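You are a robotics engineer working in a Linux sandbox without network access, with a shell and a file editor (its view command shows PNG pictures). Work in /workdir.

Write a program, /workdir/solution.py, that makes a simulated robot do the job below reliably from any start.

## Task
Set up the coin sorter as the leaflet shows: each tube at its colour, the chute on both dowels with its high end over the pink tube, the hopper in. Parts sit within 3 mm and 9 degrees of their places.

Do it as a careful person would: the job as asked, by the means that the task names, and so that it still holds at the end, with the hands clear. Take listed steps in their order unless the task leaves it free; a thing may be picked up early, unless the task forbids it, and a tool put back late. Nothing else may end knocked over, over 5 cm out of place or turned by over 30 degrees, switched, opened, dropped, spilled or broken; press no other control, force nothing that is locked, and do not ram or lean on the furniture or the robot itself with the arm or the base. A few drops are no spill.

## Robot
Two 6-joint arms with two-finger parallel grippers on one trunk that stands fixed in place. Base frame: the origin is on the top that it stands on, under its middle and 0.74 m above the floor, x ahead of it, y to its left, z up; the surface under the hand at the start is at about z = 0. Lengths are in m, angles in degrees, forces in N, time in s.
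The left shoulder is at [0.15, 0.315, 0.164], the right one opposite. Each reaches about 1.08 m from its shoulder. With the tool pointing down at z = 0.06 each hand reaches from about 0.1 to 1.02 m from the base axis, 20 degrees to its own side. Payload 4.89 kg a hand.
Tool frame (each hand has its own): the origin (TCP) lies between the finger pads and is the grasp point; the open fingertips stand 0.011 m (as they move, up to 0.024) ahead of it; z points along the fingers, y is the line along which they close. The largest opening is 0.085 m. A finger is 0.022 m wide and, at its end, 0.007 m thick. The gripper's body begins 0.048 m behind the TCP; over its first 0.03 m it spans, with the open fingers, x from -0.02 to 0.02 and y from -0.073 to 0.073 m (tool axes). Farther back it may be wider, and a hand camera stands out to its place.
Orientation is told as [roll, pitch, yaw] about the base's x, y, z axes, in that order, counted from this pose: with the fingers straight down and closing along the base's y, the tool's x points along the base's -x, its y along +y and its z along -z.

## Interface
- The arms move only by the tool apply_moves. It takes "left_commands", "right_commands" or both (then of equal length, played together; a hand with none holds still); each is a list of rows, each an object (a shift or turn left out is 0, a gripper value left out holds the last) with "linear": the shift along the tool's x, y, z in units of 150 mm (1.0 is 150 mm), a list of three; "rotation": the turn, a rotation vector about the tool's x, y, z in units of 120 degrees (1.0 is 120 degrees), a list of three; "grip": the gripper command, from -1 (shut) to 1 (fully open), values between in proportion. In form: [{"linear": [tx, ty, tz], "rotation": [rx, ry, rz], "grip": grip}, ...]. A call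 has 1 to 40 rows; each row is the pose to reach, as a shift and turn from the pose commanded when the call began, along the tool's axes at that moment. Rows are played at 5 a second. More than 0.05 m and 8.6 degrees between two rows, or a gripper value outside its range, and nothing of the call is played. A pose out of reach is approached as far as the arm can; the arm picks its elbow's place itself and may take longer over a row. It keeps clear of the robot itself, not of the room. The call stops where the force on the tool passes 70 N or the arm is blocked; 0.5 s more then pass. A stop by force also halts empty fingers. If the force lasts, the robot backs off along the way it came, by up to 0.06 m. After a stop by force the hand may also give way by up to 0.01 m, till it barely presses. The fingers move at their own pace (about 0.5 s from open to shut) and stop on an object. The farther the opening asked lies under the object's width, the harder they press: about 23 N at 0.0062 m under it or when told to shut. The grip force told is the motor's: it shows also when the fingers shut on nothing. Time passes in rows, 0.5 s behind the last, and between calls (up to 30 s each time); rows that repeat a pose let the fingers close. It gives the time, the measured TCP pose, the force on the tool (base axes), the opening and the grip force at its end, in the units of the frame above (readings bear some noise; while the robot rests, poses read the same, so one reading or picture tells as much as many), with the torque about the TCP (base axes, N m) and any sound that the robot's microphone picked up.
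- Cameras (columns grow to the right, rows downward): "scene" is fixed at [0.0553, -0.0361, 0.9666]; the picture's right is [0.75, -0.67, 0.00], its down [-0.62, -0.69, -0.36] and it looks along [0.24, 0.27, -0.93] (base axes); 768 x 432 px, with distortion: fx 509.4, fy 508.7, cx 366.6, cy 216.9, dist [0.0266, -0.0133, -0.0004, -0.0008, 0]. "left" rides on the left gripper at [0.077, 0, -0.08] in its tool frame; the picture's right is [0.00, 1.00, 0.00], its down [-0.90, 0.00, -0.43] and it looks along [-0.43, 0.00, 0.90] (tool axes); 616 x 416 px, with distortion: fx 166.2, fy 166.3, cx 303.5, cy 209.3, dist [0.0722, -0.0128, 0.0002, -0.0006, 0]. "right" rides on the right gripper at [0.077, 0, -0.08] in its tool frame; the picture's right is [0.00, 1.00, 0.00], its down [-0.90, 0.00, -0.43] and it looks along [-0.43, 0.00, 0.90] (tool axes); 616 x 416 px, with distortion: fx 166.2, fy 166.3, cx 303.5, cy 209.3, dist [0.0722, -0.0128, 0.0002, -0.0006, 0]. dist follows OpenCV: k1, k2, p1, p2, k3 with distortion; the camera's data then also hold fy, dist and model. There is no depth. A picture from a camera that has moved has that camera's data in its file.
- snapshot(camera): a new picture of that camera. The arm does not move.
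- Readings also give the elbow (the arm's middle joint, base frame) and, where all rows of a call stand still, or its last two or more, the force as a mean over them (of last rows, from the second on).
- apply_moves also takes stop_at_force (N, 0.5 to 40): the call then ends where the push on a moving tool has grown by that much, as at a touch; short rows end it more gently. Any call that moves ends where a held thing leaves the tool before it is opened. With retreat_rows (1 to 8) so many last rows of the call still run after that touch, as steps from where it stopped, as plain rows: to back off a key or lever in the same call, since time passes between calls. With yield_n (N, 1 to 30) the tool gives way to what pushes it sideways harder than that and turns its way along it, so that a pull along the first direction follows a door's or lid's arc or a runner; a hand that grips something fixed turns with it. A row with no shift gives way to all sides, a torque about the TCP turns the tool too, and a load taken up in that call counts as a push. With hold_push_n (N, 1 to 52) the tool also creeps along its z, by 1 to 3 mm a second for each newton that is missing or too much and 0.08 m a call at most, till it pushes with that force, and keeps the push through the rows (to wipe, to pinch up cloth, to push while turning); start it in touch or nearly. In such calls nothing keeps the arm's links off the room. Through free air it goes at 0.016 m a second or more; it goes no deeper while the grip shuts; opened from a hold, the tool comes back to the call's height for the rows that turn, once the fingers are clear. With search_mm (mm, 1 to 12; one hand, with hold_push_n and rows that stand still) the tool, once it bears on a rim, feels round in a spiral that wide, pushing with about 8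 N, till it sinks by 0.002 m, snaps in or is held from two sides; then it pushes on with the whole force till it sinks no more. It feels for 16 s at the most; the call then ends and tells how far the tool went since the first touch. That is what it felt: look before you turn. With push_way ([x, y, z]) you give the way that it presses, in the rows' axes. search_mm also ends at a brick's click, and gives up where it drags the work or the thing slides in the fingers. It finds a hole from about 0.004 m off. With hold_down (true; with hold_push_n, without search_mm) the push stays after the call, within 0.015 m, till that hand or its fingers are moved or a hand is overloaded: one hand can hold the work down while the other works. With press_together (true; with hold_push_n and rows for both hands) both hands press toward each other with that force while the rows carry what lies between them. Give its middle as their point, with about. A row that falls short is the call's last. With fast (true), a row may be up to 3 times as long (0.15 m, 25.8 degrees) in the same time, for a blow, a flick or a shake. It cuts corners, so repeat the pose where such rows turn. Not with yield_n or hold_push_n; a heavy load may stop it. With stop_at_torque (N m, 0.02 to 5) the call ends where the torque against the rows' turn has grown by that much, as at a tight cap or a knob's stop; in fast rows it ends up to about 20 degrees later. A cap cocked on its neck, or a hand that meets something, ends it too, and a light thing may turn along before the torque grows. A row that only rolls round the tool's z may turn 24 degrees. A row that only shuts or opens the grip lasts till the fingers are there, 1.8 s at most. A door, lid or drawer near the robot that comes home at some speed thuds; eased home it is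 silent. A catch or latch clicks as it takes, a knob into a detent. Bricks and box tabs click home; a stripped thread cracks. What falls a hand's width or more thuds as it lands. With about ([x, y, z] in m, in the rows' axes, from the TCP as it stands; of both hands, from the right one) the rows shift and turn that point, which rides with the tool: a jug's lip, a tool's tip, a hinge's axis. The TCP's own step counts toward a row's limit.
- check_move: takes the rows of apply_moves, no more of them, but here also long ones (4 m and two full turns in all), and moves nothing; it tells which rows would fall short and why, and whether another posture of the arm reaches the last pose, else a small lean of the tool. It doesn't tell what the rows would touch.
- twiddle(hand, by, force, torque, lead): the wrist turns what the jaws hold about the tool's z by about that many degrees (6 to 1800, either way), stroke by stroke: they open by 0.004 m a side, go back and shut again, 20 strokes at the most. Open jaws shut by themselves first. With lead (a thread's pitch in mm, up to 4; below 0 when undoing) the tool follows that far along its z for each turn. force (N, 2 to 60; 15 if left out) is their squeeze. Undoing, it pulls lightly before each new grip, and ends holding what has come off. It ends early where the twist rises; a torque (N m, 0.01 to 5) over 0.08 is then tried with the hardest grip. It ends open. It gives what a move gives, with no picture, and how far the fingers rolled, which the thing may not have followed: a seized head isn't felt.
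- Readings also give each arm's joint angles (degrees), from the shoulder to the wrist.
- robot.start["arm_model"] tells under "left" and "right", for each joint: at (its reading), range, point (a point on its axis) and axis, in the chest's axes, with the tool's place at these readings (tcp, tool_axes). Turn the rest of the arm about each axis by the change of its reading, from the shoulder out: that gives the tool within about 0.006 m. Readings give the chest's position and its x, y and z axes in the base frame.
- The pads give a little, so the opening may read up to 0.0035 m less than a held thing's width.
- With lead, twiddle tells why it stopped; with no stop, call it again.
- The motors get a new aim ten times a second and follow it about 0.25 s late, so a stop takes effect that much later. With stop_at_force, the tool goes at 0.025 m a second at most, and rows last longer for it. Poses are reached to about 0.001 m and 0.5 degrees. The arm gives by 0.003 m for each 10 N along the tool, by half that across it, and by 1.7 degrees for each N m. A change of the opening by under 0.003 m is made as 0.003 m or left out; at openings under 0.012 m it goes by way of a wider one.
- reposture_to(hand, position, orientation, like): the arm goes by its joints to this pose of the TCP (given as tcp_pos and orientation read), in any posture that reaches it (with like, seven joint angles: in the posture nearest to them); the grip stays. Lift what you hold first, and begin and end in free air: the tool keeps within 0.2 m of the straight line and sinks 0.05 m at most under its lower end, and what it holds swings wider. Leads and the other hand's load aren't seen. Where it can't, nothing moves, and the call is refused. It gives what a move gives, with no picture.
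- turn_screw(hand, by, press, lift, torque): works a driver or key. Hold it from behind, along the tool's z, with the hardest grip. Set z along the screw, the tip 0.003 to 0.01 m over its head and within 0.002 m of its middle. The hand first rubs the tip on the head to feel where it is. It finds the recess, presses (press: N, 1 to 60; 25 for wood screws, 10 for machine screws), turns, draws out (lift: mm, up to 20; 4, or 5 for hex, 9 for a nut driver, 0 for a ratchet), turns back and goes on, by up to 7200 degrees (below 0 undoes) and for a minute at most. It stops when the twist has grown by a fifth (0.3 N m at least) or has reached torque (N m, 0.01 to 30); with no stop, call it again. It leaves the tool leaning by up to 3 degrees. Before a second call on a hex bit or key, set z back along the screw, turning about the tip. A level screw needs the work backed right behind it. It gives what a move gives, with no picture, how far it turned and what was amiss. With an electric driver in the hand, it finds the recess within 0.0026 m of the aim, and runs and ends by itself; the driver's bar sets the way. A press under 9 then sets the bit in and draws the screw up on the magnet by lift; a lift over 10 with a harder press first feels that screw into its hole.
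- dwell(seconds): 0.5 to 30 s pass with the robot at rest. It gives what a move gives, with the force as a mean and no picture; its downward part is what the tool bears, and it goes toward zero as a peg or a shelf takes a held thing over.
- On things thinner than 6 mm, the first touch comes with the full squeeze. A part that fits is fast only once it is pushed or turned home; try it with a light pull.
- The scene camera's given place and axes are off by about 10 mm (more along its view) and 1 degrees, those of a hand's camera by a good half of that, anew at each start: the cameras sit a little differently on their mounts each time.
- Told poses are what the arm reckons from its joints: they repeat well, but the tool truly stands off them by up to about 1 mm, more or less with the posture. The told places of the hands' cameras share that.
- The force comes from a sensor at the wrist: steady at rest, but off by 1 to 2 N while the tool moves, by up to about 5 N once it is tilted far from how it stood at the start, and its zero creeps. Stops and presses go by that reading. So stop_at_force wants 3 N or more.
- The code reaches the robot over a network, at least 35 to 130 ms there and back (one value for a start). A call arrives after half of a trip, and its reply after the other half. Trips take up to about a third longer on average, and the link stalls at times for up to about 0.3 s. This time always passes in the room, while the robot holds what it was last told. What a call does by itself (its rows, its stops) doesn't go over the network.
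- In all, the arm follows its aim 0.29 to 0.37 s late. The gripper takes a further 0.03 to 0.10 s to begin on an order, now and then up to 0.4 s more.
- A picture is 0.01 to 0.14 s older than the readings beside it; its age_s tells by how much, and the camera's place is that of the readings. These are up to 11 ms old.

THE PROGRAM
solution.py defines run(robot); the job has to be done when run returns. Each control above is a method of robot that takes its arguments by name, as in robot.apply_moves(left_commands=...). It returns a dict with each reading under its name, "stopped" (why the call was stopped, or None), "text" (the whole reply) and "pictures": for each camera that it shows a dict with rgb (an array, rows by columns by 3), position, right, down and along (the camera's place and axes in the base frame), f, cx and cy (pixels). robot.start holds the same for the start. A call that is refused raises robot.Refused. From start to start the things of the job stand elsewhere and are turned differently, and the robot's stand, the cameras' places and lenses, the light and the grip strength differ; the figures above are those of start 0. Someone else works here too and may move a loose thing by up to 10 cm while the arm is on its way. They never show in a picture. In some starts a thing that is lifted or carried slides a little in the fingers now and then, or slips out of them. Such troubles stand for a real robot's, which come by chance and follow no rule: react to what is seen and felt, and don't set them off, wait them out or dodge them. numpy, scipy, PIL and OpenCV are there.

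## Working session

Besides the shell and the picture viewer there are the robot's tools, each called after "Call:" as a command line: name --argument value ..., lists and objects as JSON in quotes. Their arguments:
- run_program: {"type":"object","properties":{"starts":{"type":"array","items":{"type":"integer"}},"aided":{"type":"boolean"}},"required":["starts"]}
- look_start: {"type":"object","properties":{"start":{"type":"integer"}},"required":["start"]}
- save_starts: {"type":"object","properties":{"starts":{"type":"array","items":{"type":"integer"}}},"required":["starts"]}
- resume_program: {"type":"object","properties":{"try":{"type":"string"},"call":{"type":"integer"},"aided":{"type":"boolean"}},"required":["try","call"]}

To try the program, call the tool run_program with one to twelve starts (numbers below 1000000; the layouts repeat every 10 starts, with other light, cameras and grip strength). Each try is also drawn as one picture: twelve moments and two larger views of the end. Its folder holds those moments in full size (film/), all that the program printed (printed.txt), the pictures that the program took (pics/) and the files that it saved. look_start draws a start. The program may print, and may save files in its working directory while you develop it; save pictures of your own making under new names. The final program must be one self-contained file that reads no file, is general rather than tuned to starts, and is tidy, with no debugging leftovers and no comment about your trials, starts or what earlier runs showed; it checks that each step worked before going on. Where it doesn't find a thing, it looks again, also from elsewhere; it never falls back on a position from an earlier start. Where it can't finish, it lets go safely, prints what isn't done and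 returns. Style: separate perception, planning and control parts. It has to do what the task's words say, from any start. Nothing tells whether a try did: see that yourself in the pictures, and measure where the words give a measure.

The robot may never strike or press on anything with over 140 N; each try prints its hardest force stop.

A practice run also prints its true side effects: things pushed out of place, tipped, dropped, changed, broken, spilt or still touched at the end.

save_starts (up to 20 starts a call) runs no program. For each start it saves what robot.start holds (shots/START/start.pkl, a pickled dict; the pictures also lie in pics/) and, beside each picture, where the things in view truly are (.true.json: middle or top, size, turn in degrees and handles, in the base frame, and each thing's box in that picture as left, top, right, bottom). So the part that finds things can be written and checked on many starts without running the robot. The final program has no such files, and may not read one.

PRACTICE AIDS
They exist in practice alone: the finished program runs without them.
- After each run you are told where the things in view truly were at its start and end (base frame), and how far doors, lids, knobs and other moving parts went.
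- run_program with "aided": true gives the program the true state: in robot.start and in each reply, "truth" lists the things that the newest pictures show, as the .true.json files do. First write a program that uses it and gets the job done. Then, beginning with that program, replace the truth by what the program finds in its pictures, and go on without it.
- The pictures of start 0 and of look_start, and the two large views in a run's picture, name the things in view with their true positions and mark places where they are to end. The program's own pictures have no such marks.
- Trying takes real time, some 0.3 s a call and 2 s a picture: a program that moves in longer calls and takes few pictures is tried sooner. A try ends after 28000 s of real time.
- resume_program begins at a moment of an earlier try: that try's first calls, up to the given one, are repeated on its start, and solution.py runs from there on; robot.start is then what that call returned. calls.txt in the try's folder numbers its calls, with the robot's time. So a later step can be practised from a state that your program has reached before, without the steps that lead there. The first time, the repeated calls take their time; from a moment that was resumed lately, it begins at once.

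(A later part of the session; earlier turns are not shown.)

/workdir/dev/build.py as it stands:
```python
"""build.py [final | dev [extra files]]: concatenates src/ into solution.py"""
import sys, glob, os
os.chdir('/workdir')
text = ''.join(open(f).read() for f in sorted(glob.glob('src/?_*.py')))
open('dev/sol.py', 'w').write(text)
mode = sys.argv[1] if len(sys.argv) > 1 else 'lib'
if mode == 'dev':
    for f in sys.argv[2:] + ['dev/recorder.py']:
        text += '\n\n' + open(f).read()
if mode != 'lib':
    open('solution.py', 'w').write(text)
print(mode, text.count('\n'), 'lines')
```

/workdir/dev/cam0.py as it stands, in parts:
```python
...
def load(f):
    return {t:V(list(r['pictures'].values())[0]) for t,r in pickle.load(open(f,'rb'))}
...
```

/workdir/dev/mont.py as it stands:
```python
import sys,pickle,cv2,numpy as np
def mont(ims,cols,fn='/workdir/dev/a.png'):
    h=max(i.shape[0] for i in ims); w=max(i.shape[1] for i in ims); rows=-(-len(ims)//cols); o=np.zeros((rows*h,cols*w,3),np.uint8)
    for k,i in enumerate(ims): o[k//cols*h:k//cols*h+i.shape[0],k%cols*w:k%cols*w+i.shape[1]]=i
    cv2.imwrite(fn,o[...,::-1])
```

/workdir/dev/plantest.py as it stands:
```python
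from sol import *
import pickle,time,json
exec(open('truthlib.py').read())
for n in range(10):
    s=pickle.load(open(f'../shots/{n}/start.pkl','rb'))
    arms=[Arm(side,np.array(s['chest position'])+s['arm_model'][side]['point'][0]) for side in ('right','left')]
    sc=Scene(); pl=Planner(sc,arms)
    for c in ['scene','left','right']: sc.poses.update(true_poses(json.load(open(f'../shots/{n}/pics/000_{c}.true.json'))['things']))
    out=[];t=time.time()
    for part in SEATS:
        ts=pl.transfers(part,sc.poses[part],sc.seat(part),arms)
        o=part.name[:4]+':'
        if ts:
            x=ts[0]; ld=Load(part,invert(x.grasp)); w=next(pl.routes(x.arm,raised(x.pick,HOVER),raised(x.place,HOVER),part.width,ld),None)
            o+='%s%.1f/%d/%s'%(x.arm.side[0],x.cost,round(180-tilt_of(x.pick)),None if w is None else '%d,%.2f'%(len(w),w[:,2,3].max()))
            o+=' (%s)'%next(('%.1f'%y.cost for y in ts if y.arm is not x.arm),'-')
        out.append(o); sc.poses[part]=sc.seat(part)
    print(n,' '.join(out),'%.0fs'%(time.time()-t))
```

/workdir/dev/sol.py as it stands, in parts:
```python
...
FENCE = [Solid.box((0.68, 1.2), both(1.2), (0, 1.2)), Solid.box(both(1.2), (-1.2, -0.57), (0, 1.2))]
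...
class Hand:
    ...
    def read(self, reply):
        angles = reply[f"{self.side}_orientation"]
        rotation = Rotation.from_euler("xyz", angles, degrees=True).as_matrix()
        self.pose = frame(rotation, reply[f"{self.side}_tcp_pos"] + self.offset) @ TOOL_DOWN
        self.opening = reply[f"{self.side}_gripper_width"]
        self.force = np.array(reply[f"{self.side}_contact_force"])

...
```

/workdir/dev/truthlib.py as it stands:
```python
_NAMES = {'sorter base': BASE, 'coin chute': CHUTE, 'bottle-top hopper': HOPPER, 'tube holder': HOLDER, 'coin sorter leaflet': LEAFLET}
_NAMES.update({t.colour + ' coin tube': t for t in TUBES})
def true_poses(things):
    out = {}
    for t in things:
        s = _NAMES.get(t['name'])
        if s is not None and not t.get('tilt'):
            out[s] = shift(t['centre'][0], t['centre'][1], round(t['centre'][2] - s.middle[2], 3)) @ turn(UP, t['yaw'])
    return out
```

Call:
run_program --starts '[10,11,12,13,15,16,17,18,19,24]' --aided true

```text
start 10: the program ran to its end; ended at 158 s after 99 calls; force stops 0; side effects: none; picture: runs/010_start10/film.png
truly, at the start (base frame, m): sorter base middle [0.382, 0.192, 0.051], turned -104.0 degrees; pink coin tube middle [0.245, 0.122, 0.035], turned 95.0 degrees; yellow coin tube middle [0.165, 0.107, 0.03], turned -1.0 degrees; green coin tube middle [0.079, 0.132, 0.03], turned 46.0 degrees; blue coin tube middle [0.147, 0.179, 0.03], turned 100.0 degrees; purple coin tube middle [0.241, 0.176, 0.035], turned 95.0 degrees; coin chute middle [0.292, 0.414, 0.046], turned 176.0 degrees; bottle-top hopper middle [0.266, -0.107, 0.028], turned 90.0 degrees; coin sorter leaflet middle [0.588, 0.13, 0.133], turned -94.0 degrees; pink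 plug middle [0.352, -0.152, 0.006], turned -90.0 degrees; tube holder middle [0.245, 0.122, 0.007], turned -85.0 degrees; pink plug middle [0.352, -0.248, 0.006], turned -90.0 degrees; pink lead middle [0.249, -0.2, 0.003]; yellow plug middle [0.352, -0.292, 0.006], turned -90.0 degrees
truly, at the end (base frame, m): sorter base middle [0.382, 0.192, 0.051], turned -104.0 degrees; pink coin tube middle [0.245, 0.122, 0.035], turned 95.0 degrees; yellow coin tube middle [0.165, 0.107, 0.03], turned -1.0 degrees; green coin tube middle [0.079, 0.132, 0.03], turned 46.0 degrees; blue coin tube middle [0.147, 0.179, 0.03], turned 100.0 degrees; purple coin tube middle [0.241, 0.176, 0.035], turned 95.0 degrees; coin chute middle [0.292, 0.414, 0.046], turned 176.0 degrees; bottle-top hopper middle [0.266, -0.107, 0.028], turned 90.0 degrees; coin sorter leaflet middle [0.588, 0.13, 0.133], turned -94.0 degrees; tube holder middle [0.245, 0.122, 0.007], turned -85.0 degrees; pink plug middle [0.352, -0.152, 0.006], turned -90.0 degrees; pink lead middle [0.249, -0.2, 0.003]
green tube plan 0.2 [('r', 0.6, 0), ('l', 1.9, 0), ('r', 3.1, 15), ('r', 3.2, 15)]
yellow tube plan 0.2 [('r', 0.5, 0), ('l', 1.8, 0), ('r', 3.1, 15), ('r', 3.2, 15)]
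pink tube plan 0.3 [('r', 0.4, 0), ('l', 2.0, 0), ('r', 3.1, 15), ('r', 3.1, 15)]
chute plan 0.1 [('r', 0.5, 0), ('r', 3.0, 15), ('r', 3.1, 15), ('l', 4.6, 15)]
hopper plan 0.1 [('r', 0.0, 0), ('l', 1.6, 0), ('r', 2.7, 15), ('r', 2.8, 15)]
purple tube down ok True
blue tube down ok True
green tube down ok True
yellow tube down ok True
pink tube down ok True
chute down ok True
hopper down ok True
calls 99 pics 24 real 84 cpu 2

start 11: the program ran to its end; ended at 171 s after 104 calls; force stops 0; side effects: none; picture: runs/010_start11/film.png
truly, at the start (base frame, m): sorter base middle [0.348, 0.202, 0.051], turned -93.0 degrees; pink coin tube middle [0.137, 0.108, 0.03], turned 63.0 degrees; yellow coin tube middle [0.241, -0.018, 0.03], turned 115.0 degrees; blue coin tube middle [0.062, 0.212, 0.03], turned 63.0 degrees; purple coin tube middle [0.127, 0.225, 0.03], turned 142.0 degrees; coin chute middle [0.334, 0.444, 0.046], turned 174.0 degrees; bottle-top hopper middle [0.356, -0.019, 0.028], turned 54.0 degrees; coin sorter leaflet middle [0.563, 0.086, 0.133], turned -95.0 degrees; pink plug middle [0.352, -0.152, 0.006], turned -90.0 degrees; tube holder middle [0.208, 0.19, 0.007], turned -90.0 degrees
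truly, at the end (base frame, m): sorter base middle [0.348, 0.202, 0.051], turned -93.0 degrees; pink coin tube middle [0.137, 0.108, 0.03], turned 63.0 degrees; yellow coin tube middle [0.241, -0.018, 0.03], turned 115.0 degrees; green coin tube middle [0.153, 0.297, 0.03], turned -112.0 degrees; blue coin tube middle [0.062, 0.212, 0.03], turned 63.0 degrees; purple coin tube middle [0.127, 0.225, 0.03], turned 142.0 degrees; coin chute middle [0.334, 0.444, 0.046], turned 174.0 degrees; bottle-top hopper middle [0.286, -0.031, 0.028], turned 59.0 degrees; tube holder middle [0.208, 0.19, 0.007], turned -90.0 degrees; coin sorter leaflet middle [0.563, 0.086, 0.133], turned -95.0 degrees
green tube plan 0.4 [('r', 1.3, 0), ('r', 3.4, 15), ('r', 3.9, 15), ('r', 5.9, 30)]
yellow tube plan 0.2 [('r', 0.2, 0), ('l', 1.7, 0), ('r', 2.8, 15), ('r', 2.9, 15)]
pink tube plan 0.2 [('r', 0.3, 0), ('l', 1.7, 0), ('r', 2.9, 15), ('r', 3.0, 15)]
chute plan 0.1 [('l', 2.9, 0), ('r', 3.1, 15), ('l', 4.7, 15), ('l', 7.1, 30)]
hopper plan 0.2 [('r', 0.0, 0), ('l', 1.6, 0), ('r', 2.6, 15), ('r', 2.9, 15)]
purple tube down ok True
blue tube down ok True
green tube down ok True
yellow tube down ok True
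pink tube down ok True
hopper down ok True
chute down ok True
calls 104 pics 25 real 90 cpu 2

start 12: the program ran to its end; ended at 161 s after 103 calls; force stops 0; side effects: none; picture: runs/010_start12/film.png
truly, at the start (base frame, m): sorter base middle [0.365, 0.194, 0.051], turned -72.0 degrees; pink coin tube middle [0.125, 0.161, 0.03], turned 81.0 degrees; yellow coin tube middle [0.213, 0.003, 0.03], turned -24.0 degrees; green coin tube middle [0.227, 0.34, 0.03], turned -2.0 degrees; blue coin tube middle [0.127, 0.076, 0.03], turned -156.0 degrees; purple coin tube middle [0.157, 0.223, 0.03], turned -88.0 degrees; coin chute middle [0.303, 0.463, 0.046], turned 149.0 degrees; bottle-top hopper middle [0.263, -0.064, 0.028], turned -18.0 degrees; coin sorter leaflet middle [0.595, 0.154, 0.133], turned -85.0 degrees; pink plug middle [0.352, -0.152, 0.006], turned -90.0 degrees; pink lead middle [0.249, -0.2, 0.003]; tube holder middle [0.208, 0.19, 0.007], turned -90.0 degrees; pink plug middle [0.352, -0.248, 0.006], turned -90.0 degrees
truly, at the end (base frame, m): sorter base middle [0.365, 0.194, 0.051], turned -72.0 degrees; pink coin tube middle [0.125, 0.161, 0.03], turned 81.0 degrees; yellow coin tube middle [0.213, 0.003, 0.03], turned -24.0 degrees; green coin tube middle [0.227, 0.34, 0.03], turned -2.0 degrees; blue coin tube middle [0.127, 0.076, 0.03], turned -156.0 degrees; purple coin tube middle [0.157, 0.223, 0.03], turned -88.0 degrees; coin chute middle [0.303, 0.463, 0.046], turned 149.0 degrees; bottle-top hopper middle [0.263, -0.064, 0.028], turned -18.0 degrees; tube holder middle [0.208, 0.19, 0.007], turned -90.0 degrees; coin sorter leaflet middle [0.595, 0.154, 0.133], turned -85.0 degrees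; pink plug middle [0.352, -0.152, 0.006], turned -90.0 degrees; pink lead middle [0.249, -0.2, 0.003]
green tube plan 0.3 [('r', 0.5, 0), ('r', 3.1, 15), ('r', 3.2, 15), ('l', 5.3, 15)]
yellow tube plan 0.2 [('r', 0.2, 0), ('l', 1.8, 0), ('r', 2.8, 15), ('r', 2.8, 15)]
pink tube plan 0.2 [('r', 0.6, 0), ('l', 2.2, 0), ('r', 2.9, 15), ('r', 3.4, 15)]
chute plan 0.1 [('r', 3.3, 15), ('l', 3.6, 0), ('l', 5.1, 15), ('r', 5.7, 30)]
hopper plan 0.1 [('r', 0.1, 0), ('l', 1.7, 0), ('r', 2.6, 15), ('r', 2.6, 15)]
purple tube down ok True
blue tube down ok True
green tube down ok True
yellow tube down ok True
pink tube down ok True
chute down ok True
hopper down ok True
calls 103 pics 25 real 87 cpu 2

start 13: the program ran to its end; ended at 175 s after 105 calls; force stops 0; side effects: none; picture: runs/010_start13/film.png
truly, at the start (base frame, m): sorter base middle [0.342, 0.168, 0.051], turned 97.0 degrees; pink coin tube middle [0.201, 0.178, 0.035], turned 92.0 degrees; yellow coin tube middle [0.128, 0.149, 0.03], turned -104.0 degrees; green coin tube middle [0.233, 0.338, 0.03], turned -34.0 degrees; blue coin tube middle [0.072, 0.178, 0.03], turned 43.0 degrees; purple coin tube middle [0.16, 0.224, 0.03], turned 87.0 degrees; coin chute middle [0.442, 0.41, 0.046], turned 173.0 degrees; bottle-top hopper middle [0.248, -0.086, 0.028], turned -64.0 degrees; coin sorter leaflet middle [0.594, 0.137, 0.133], turned -88.0 degrees; pink plug middle [0.352, -0.152, 0.006], turned -90.0 degrees
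truly, at the end (base frame, m): sorter base middle [0.342, 0.168, 0.051], turned 97.0 degrees; pink coin tube middle [0.201, 0.178, 0.035], turned 92.0 degrees; yellow coin tube middle [0.128, 0.149, 0.03], turned -104.0 degrees; green coin tube middle [0.233, 0.338, 0.03], turned -34.0 degrees; blue coin tube middle [0.072, 0.178, 0.03], turned 43.0 degrees; purple coin tube middle [0.16, 0.224, 0.03], turned 87.0 degrees; coin chute middle [0.442, 0.41, 0.046], turned 173.0 degrees; bottle-top hopper middle [0.248, -0.086, 0.028], turned -64.0 degrees; coin sorter leaflet middle [0.594, 0.137, 0.133], turned -88.0 degrees; tube holder middle [0.201, 0.178, 0.007], turned -88.0 degrees
green tube plan 0.4 [('r', 0.5, 0), ('r', 3.0, 15), ('r', 3.2, 15), ('l', 5.3, 15)]
yellow tube plan 0.3 [('r', 0.6, 0), ('l', 2.6, 0), ('r', 3.1, 15), ('r', 3.2, 15)]
pink tube plan 0.4 [('r', 0.3, 0), ('l', 2.1, 0), ('r', 3.0, 15), ('r', 3.1, 15)]
chute plan 0.1 [('l', 1.7, 0), ('r', 2.9, 15), ('l', 4.2, 15), ('l', 4.3, 15)]
hopper plan 0.1 [('r', 0.1, 0), ('l', 1.6, 0), ('r', 2.6, 15), ('r', 2.6, 15)]
purple tube down ok True
blue tube down ok True
green tube down ok True
yellow tube down ok True
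pink tube down ok True
hopper down ok True
chute down ok True
calls 105 pics 25 real 93 cpu 3

start 15: the program ran to its end; ended at 164 s after 108 calls; force stops 0; side effects: none; picture: runs/010_start15/film.png
truly, at the start (base frame, m): sorter base middle [0.352, 0.146, 0.051], turned 98.0 degrees; pink coin tube middle [0.228, 0.183, 0.035], turned 86.0 degrees; yellow coin tube middle [0.051, 0.13, 0.03], turned -82.0 degrees; green coin tube middle [0.265, 0.397, 0.03], turned -77.0 degrees; blue coin tube middle [0.155, 0.204, 0.03], turned -116.0 degrees; coin chute middle [0.298, 0.455, 0.046], turned 0.0 degrees; bottle-top hopper middle [0.263, -0.062, 0.028], turned -118.0 degrees; coin sorter leaflet middle [0.574, 0.096, 0.133], turned -85.0 degrees; tube holder middle [0.228, 0.183, 0.007], turned -94.0 degrees; pink plug middle [0.352, -0.152, 0.006], turned -90.0 degrees; pink plug middle [0.352, -0.248, 0.006], turned -90.0 degrees
truly, at the end (base frame, m): sorter base middle [0.352, 0.146, 0.051], turned 98.0 degrees; pink coin tube middle [0.228, 0.183, 0.035], turned 86.0 degrees; yellow coin tube middle [0.051, 0.13, 0.03], turned -82.0 degrees; green coin tube middle [0.265, 0.397, 0.03], turned -77.0 degrees; blue coin tube middle [0.155, 0.204, 0.03], turned -116.0 degrees; purple coin tube middle [0.149, 0.292, 0.03], turned -7.0 degrees; coin chute middle [0.298, 0.455, 0.046], turned 0.0 degrees; bottle-top hopper middle [0.263, -0.062, 0.028], turned -118.0 degrees; tube holder middle [0.228, 0.183, 0.007], turned -94.0 degrees; coin sorter leaflet middle [0.574, 0.096, 0.133], turned -85.0 degrees
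green tube plan 0.4 [('r', 0.8, 0), ('r', 3.1, 15), ('r', 4.2, 15), ('l', 6.1, 15)]
yellow tube plan 0.2 [('r', 0.7, 0), ('l', 2.0, 0), ('r', 2.9, 15), ('r', 3.1, 15)]
pink tube plan 0.3 [('r', 0.3, 0), ('l', 1.9, 0), ('r', 3.0, 15), ('r', 3.1, 15)]
chute plan 0.1 [('l', 6.0, 15)]
hopper plan 0.1 [('r', 0.1, 0), ('l', 1.5, 0), ('r', 2.6, 15), ('r', 2.6, 15)]
no route right [0.149 0.292 0.12 ]
no route right [0.155 0.204 0.12 ]
green tube down ok True
yellow tube down ok True
pink tube down ok True
hopper down ok True
chute down ok True
calls 108 pics 23 real 93 cpu 3

start 16: the program ran to its end; ended at 140 s after 88 calls; force stops 0; side effects: none; picture: runs/010_start16/film.png
truly, at the start (base frame, m): sorter base middle [0.376, 0.48, 0.051], turned -94.0 degrees; pink coin tube middle [0.208, 0.595, 0.03], turned 100.0 degrees; yellow coin tube middle [0.182, 0.384, 0.03], turned -18.0 degrees; green coin tube middle [0.256, 0.54, 0.035], turned 92.0 degrees; blue coin tube middle [0.262, 0.378, 0.035], turned 92.0 degrees; purple coin tube middle [0.143, 0.608, 0.03], turned 106.0 degrees; coin chute middle [0.386, 0.727, 0.046], turned 176.0 degrees; bottle-top hopper middle [0.077, 0.24, 0.028], turned -76.0 degrees; pink plug middle [0.352, 0.052, 0.006], turned -90.0 degrees; yellow plug middle [0.352, 0.008, 0.006], turned -90.0 degrees; pink plug middle [0.352, 0.148, 0.006], turned -90.0 degrees; yellow plug middle [0.352, -0.088, 0.006], turned -90.0 degrees; pink lead middle [0.249, 0.1, 0.003]; yellow lead middle [0.248, -0.04, 0.003]
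truly, at the end (base frame, m): sorter base middle [0.376, 0.48, 0.051], turned -94.0 degrees; pink coin tube middle [0.208, 0.595, 0.03], turned 100.0 degrees; yellow coin tube middle [0.182, 0.384, 0.03], turned -18.0 degrees; green coin tube middle [0.256, 0.54, 0.035], turned 92.0 degrees; blue coin tube middle [0.262, 0.378, 0.035], turned 92.0 degrees; purple coin tube middle [0.143, 0.608, 0.03], turned 106.0 degrees; coin chute middle [0.386, 0.727, 0.046], turned 176.0 degrees; bottle-top hopper middle [0.077, 0.24, 0.028], turned -76.0 degrees; pink lead middle [0.249, 0.1, 0.003]; tube holder middle [0.26, 0.432, 0.007], turned -88.0 degrees; pink plug middle [0.352, 0.148, 0.006], turned -90.0 degrees; yellow lead middle [0.248, -0.04, 0.003]; pink plug middle [0.352, 0.052, 0.006], turned -90.0 degrees; yellow plug middle [0.352, 0.008, 0.006], turned -90.0 degrees; yellow plug middle [0.352, -0.088, 0.006], turned -90.0 degrees
green tube plan 0.2 [('l', 2.7, 0), ('l', 4.8, 15), ('l', 5.0, 15), ('r', 5.8, 30)]
yellow tube plan 0.2 [('r', 6.3, 30), ('r', 7.0, 30), ('l', 9.0, 30), ('l', 9.5, 30)]
pink tube plan 0.1 [('l', 5.3, 15), ('l', 5.4, 15), ('l', 7.9, 30), ('l', 8.4, 30)]
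chute plan 0.0 [('l', 2.1, 0), ('l', 4.5, 15), ('l', 4.7, 15), ('l', 6.9, 30)]
hopper plan 0.1 [('l', 5.3, 15), ('l', 5.4, 15), ('l', 6.8, 30), ('l', 7.1, 30)]
blue tube down ok True
yellow tube down ok True
purple tube down ok True
green tube down ok True
pink tube down ok True
chute down ok True
hopper down ok True
calls 88 pics 20 real 74 cpu 2

start 17: the program ran to its end; ended at 161 s after 104 calls; force stops 0; side effects: none; picture: runs/010_start17/film.png
truly, at the start (base frame, m): sorter base middle [0.355, 0.182, 0.051], turned -99.0 degrees; pink coin tube middle [0.234, 0.231, 0.03], turned 24.0 degrees; yellow coin tube middle [0.195, 0.045, 0.03], turned -37.0 degrees; green coin tube middle [0.233, 0.449, 0.03], turned 38.0 degrees; blue coin tube middle [0.082, 0.199, 0.03], turned 155.0 degrees; purple coin tube middle [0.119, 0.252, 0.03], turned -5.0 degrees; coin chute middle [0.377, 0.502, 0.046], turned 104.0 degrees; bottle-top hopper middle [0.332, -0.076, 0.028], turned 58.0 degrees; coin sorter leaflet middle [0.566, 0.222, 0.133], turned -93.0 degrees; pink plug middle [0.352, -0.152, 0.006], turned -90.0 degrees; pink lead middle [0.249, -0.2, 0.003]; pink plug middle [0.352, -0.248, 0.006], turned -90.0 degrees; tube holder middle [0.196, 0.232, 0.007], turned -89.0 degrees
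truly, at the end (base frame, m): sorter base middle [0.355, 0.182, 0.051], turned -99.0 degrees; pink coin tube middle [0.234, 0.231, 0.03], turned 24.0 degrees; yellow coin tube middle [0.195, 0.045, 0.03], turned -37.0 degrees; green coin tube middle [0.233, 0.449, 0.03], turned 38.0 degrees; blue coin tube middle [0.082, 0.199, 0.03], turned 155.0 degrees; purple coin tube middle [0.119, 0.252, 0.03], turned -5.0 degrees; coin chute middle [0.377, 0.502, 0.046], turned 104.0 degrees; bottle-top hopper middle [0.332, -0.076, 0.028], turned 58.0 degrees; coin sorter leaflet middle [0.566, 0.222, 0.133], turned -93.0 degrees; tube holder middle [0.196, 0.232, 0.007], turned -89.0 degrees
green tube plan 0.2 [('r', 0.4, 0), ('r', 2.9, 15), ('r', 3.8, 15), ('l', 5.2, 15)]
yellow tube plan 0.4 [('r', 0.3, 0), ('l', 1.7, 0), ('r', 2.9, 15), ('r', 2.9, 15)]
pink tube plan 0.4 [('r', 0.6, 0), ('l', 2.7, 0), ('r', 3.4, 15), ('r', 3.4, 15)]
chute plan 0.1 [('l', 2.7, 0), ('l', 5.1, 15), ('l', 5.3, 15), ('r', 5.9, 30)]
hopper plan 0.2 [('r', 0.0, 0), ('l', 1.6, 0), ('r', 2.6, 15), ('r', 2.6, 15)]
purple tube down ok True
blue tube down ok True
no route right [0.233 0.449 0.12 ]
yellow tube down ok True
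pink tube down ok True
hopper down ok True
chute down ok True
calls 104 pics 24 real 88 cpu 3

start 18: the program ran to its end; ended at 168 s after 104 calls; force stops 0; side effects: none; picture: runs/010_start18/film.png
truly, at the start (base frame, m): sorter base middle [0.336, 0.214, 0.051], turned -92.0 degrees; pink coin tube middle [0.082, 0.197, 0.03], turned 98.0 degrees; yellow coin tube middle [0.149, -0.004, 0.03], turned -125.0 degrees; green coin tube middle [0.124, 0.258, 0.03], turned 106.0 degrees; blue coin tube middle [0.123, 0.13, 0.03], turned -86.0 degrees; purple coin tube middle [0.215, 0.237, 0.035], turned 91.0 degrees; coin chute middle [0.306, 0.433, 0.046], turned -178.0 degrees; bottle-top hopper middle [0.294, -0.058, 0.028], turned -178.0 degrees; coin sorter leaflet middle [0.525, 0.142, 0.133], turned -87.0 degrees; pink plug middle [0.352, -0.152, 0.006], turned -90.0 degrees; tube holder middle [0.215, 0.183, 0.007], turned -89.0 degrees; pink lead middle [0.249, -0.2, 0.003]; pink plug middle [0.352, -0.248, 0.006], turned -90.0 degrees
truly, at the end (base frame, m): sorter base middle [0.337, 0.135, 0.051], turned -92.0 degrees; pink coin tube middle [0.082, 0.197, 0.03], turned 98.0 degrees; yellow coin tube middle [0.149, -0.004, 0.03], turned -125.0 degrees; green coin tube middle [0.124, 0.258, 0.03], turned 106.0 degrees; blue coin tube middle [0.123, 0.13, 0.03], turned -86.0 degrees; purple coin tube middle [0.215, 0.237, 0.035], turned 91.0 degrees; coin chute middle [0.306, 0.433, 0.046], turned -178.0 degrees; bottle-top hopper middle [0.294, -0.058, 0.028], turned -178.0 degrees; coin sorter leaflet middle [0.525, 0.142, 0.133], turned -87.0 degrees; tube holder middle [0.215, 0.183, 0.007], turned -89.0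 degrees; pink plug middle [0.352, -0.152, 0.006], turned -90.0 degrees; pink lead middle [0.249, -0.2, 0.003]; pink plug middle [0.352, -0.248, 0.006], turned -90.0 degrees
green tube plan 0.3 [('r', 0.8, 0), ('r', 3.3, 15), ('r', 3.4, 15), ('l', 5.2, 15)]
yellow tube plan 0.4 [('r', 0.5, 0), ('l', 1.8, 0), ('r', 3.1, 15), ('r', 4.0, 15)]
pink tube plan 0.2 [('r', 0.6, 0), ('r', 2.9, 15), ('r', 3.3, 15), ('l', 4.5, 15)]
chute plan 0.1 [('r', 0.6, 0), ('r', 3.1, 15), ('l', 3.3, 0), ('l', 4.7, 15)]
hopper plan 0.2 [('r', 0.1, 0), ('l', 1.6, 0), ('r', 2.6, 15), ('r', 3.4, 15)]
purple tube down ok True
blue tube down ok True
green tube down ok True
yellow tube down ok True
pink tube down ok True
chute down ok True
hopper down ok True
calls 104 pics 25 real 91 cpu 3

start 19: the program ran to its end; ended at 162 s after 101 calls; force stops 0; side effects: none; picture: runs/010_start19/film.png
truly, at the start (base frame, m): sorter base middle [0.372, 0.108, 0.051], turned -103.0 degrees; pink coin tube middle [0.133, 0.281, 0.03], turned -176.0 degrees; yellow coin tube middle [0.259, -0.017, 0.03], turned 163.0 degrees; green coin tube middle [0.066, 0.212, 0.03], turned -175.0 degrees; blue coin tube middle [0.266, 0.246, 0.03], turned 178.0 degrees; purple coin tube middle [0.208, 0.244, 0.035], turned 90.0 degrees; coin chute middle [0.372, 0.501, 0.046], turned 99.0 degrees; bottle-top hopper middle [0.164, -0.051, 0.028], turned -107.0 degrees; coin sorter leaflet middle [0.586, 0.24, 0.133], turned -87.0 degrees; pink plug middle [0.352, -0.152, 0.006], turned -90.0 degrees; tube holder middle [0.208, 0.19, 0.007], turned -90.0 degrees
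truly, at the end (base frame, m): sorter base middle [0.372, 0.108, 0.051], turned -103.0 degrees; pink coin tube middle [0.133, 0.281, 0.03], turned -176.0 degrees; yellow coin tube middle [0.259, -0.017, 0.03], turned 163.0 degrees; green coin tube middle [0.066, 0.212, 0.03], turned -175.0 degrees; blue coin tube middle [0.266, 0.246, 0.03], turned 178.0 degrees; purple coin tube middle [0.208, 0.244, 0.035], turned 90.0 degrees; coin chute middle [0.372, 0.501, 0.046], turned 99.0 degrees; bottle-top hopper middle [0.164, -0.051, 0.028], turned -107.0 degrees; pink lead middle [0.249, -0.2, 0.003]; pink plug middle [0.352, -0.152, 0.006], turned -90.0 degrees; tube holder middle [0.208, 0.19, 0.007], turned -90.0 degrees; pink plug middle [0.352, -0.248, 0.006], turned -90.0 degrees; yellow lead middle [0.248, -0.34, 0.003]; yellow plug middle [0.352, -0.292, 0.006], turned -90.0 degrees; coin sorter leaflet middle [0.586, 0.24, 0.133], turned -87.0 degrees
yellow tube plan 0.4 [('r', 0.8, 0), ('l', 2.0, 0), ('r', 3.4, 15), ('r', 3.6, 15)]
pink tube plan 0.2 [('r', 0.8, 0), ('r', 3.2, 15), ('r', 3.7, 15), ('r', 5.8, 30)]
chute plan 0.1 [('l', 2.7, 0), ('l', 5.1, 15), ('l', 5.4, 15), ('r', 5.9, 30)]
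hopper plan 0.2 [('r', 0.3, 0), ('l', 1.5, 0), ('r', 2.7, 15), ('r', 3.0, 15)]
purple tube down ok True
blue tube down ok True
green tube down ok True
yellow tube down ok True
pink tube down ok True
hopper down ok True
no route right [ 0.438 -0.245  0.474]
chute down ok True
calls 101 pics 25 real 90 cpu 3

start 24: the program ran to its end; ended at 166 s after 103 calls; force stops 0; side effects: none; picture: runs/010_start24/film.png
truly, at the start (base frame, m): sorter base middle [0.361, 0.271, 0.051], turned 105.0 degrees; pink coin tube middle [0.244, 0.233, 0.03], turned 37.0 degrees; yellow coin tube middle [0.227, 0.056, 0.03], turned 179.0 degrees; green coin tube middle [0.187, 0.476, 0.03], turned 84.0 degrees; blue coin tube middle [0.17, 0.181, 0.03], turned -54.0 degrees; purple coin tube middle [0.141, 0.283, 0.03], turned -43.0 degrees; coin chute middle [0.366, 0.493, 0.046], turned -2.0 degrees; bottle-top hopper middle [0.121, 0.048, 0.028], turned -160.0 degrees; coin sorter leaflet middle [0.567, 0.147, 0.133], turned -88.0 degrees; pink plug middle [0.352, -0.102, 0.006], turned -90.0 degrees; pink plug middle [0.352, -0.198, 0.006], turned -90.0 degrees; pink lead middle [0.249, -0.15, 0.003]; yellow plug middle [0.352, -0.242, 0.006], turned -90.0 degrees; tube holder middle [0.208, 0.24, 0.007], turned -90.0 degrees
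truly, at the end (base frame, m): sorter base middle [0.361, 0.271, 0.051], turned 105.0 degrees; pink coin tube middle [0.244, 0.233, 0.03], turned 37.0 degrees; yellow coin tube middle [0.227, 0.056, 0.03], turned 179.0 degrees; green coin tube middle [0.187, 0.476, 0.03], turned 84.0 degrees; blue coin tube middle [0.17, 0.181, 0.03], turned -54.0 degrees; purple coin tube middle [0.141, 0.283, 0.03], turned -43.0 degrees; coin chute middle [0.366, 0.493, 0.046], turned -2.0 degrees; bottle-top hopper middle [0.121, 0.048, 0.028], turned -160.0 degrees; tube holder middle [0.208, 0.24, 0.007], turned -90.0 degrees; coin sorter leaflet middle [0.567, 0.147, 0.133], turned -88.0 degrees
green tube plan 0.3 [('r', 3.9, 15), ('l', 12.3, 30)]
yellow tube plan 0.2 [('r', 0.2, 0), ('l', 1.7, 0), ('r', 2.8, 15), ('r', 2.8, 15)]
pink tube plan 0.3 [('r', 0.5, 0), ('l', 2.6, 0), ('r', 3.3, 15), ('r', 3.3, 15)]
chute plan 0.1 [('l', 3.2, 0), ('l', 5.5, 15)]
hopper plan 0.2 [('r', 0.6, 0), ('l', 1.8, 0), ('r', 3.0, 15), ('r', 4.0, 15)]
purple tube down ok True
blue tube down ok True
no route right [0.19  0.475 0.12 ]
yellow tube down ok True
pink tube down ok True
hopper down ok True
chute down ok True
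calls 103 pics 24 real 87 cpu 3
```

```bash
cd /workdir
cat > dev/data.py <<'EOF'
import pickle,glob,numpy as np
from sol import *
exec(open('/workdir/dev/truthlib.py').read())
def dataset(pat='010_*'):
    for d in sorted(glob.glob('/workdir/runs/'+pat)):
        s,log,notes=pickle.load(open(d+'/log.pkl','rb')); out=[]; known=true_poses(s['truth'])
        for tag,side,w,i in notes:
            r=log[i][2]; known=dict(known); known.update(true_poses(r['truth'])); out.append((tag,side,w,r['pictures'][side],known))
        yield d.split('start')[-1],s,out
EOF
cd dev; python - <<'EOF'
from data import *
from mont import mont
ims=[]
for n,s,out in dataset():
    ims+=[cv2.resize(o[3]['rgb'],None,fx=.5,fy=.5,interpolation=cv2.INTER_AREA) for o in out if o[0]=='survey'][1::3]
mont(ims,4)
EOF
```

```text
(no output)
```

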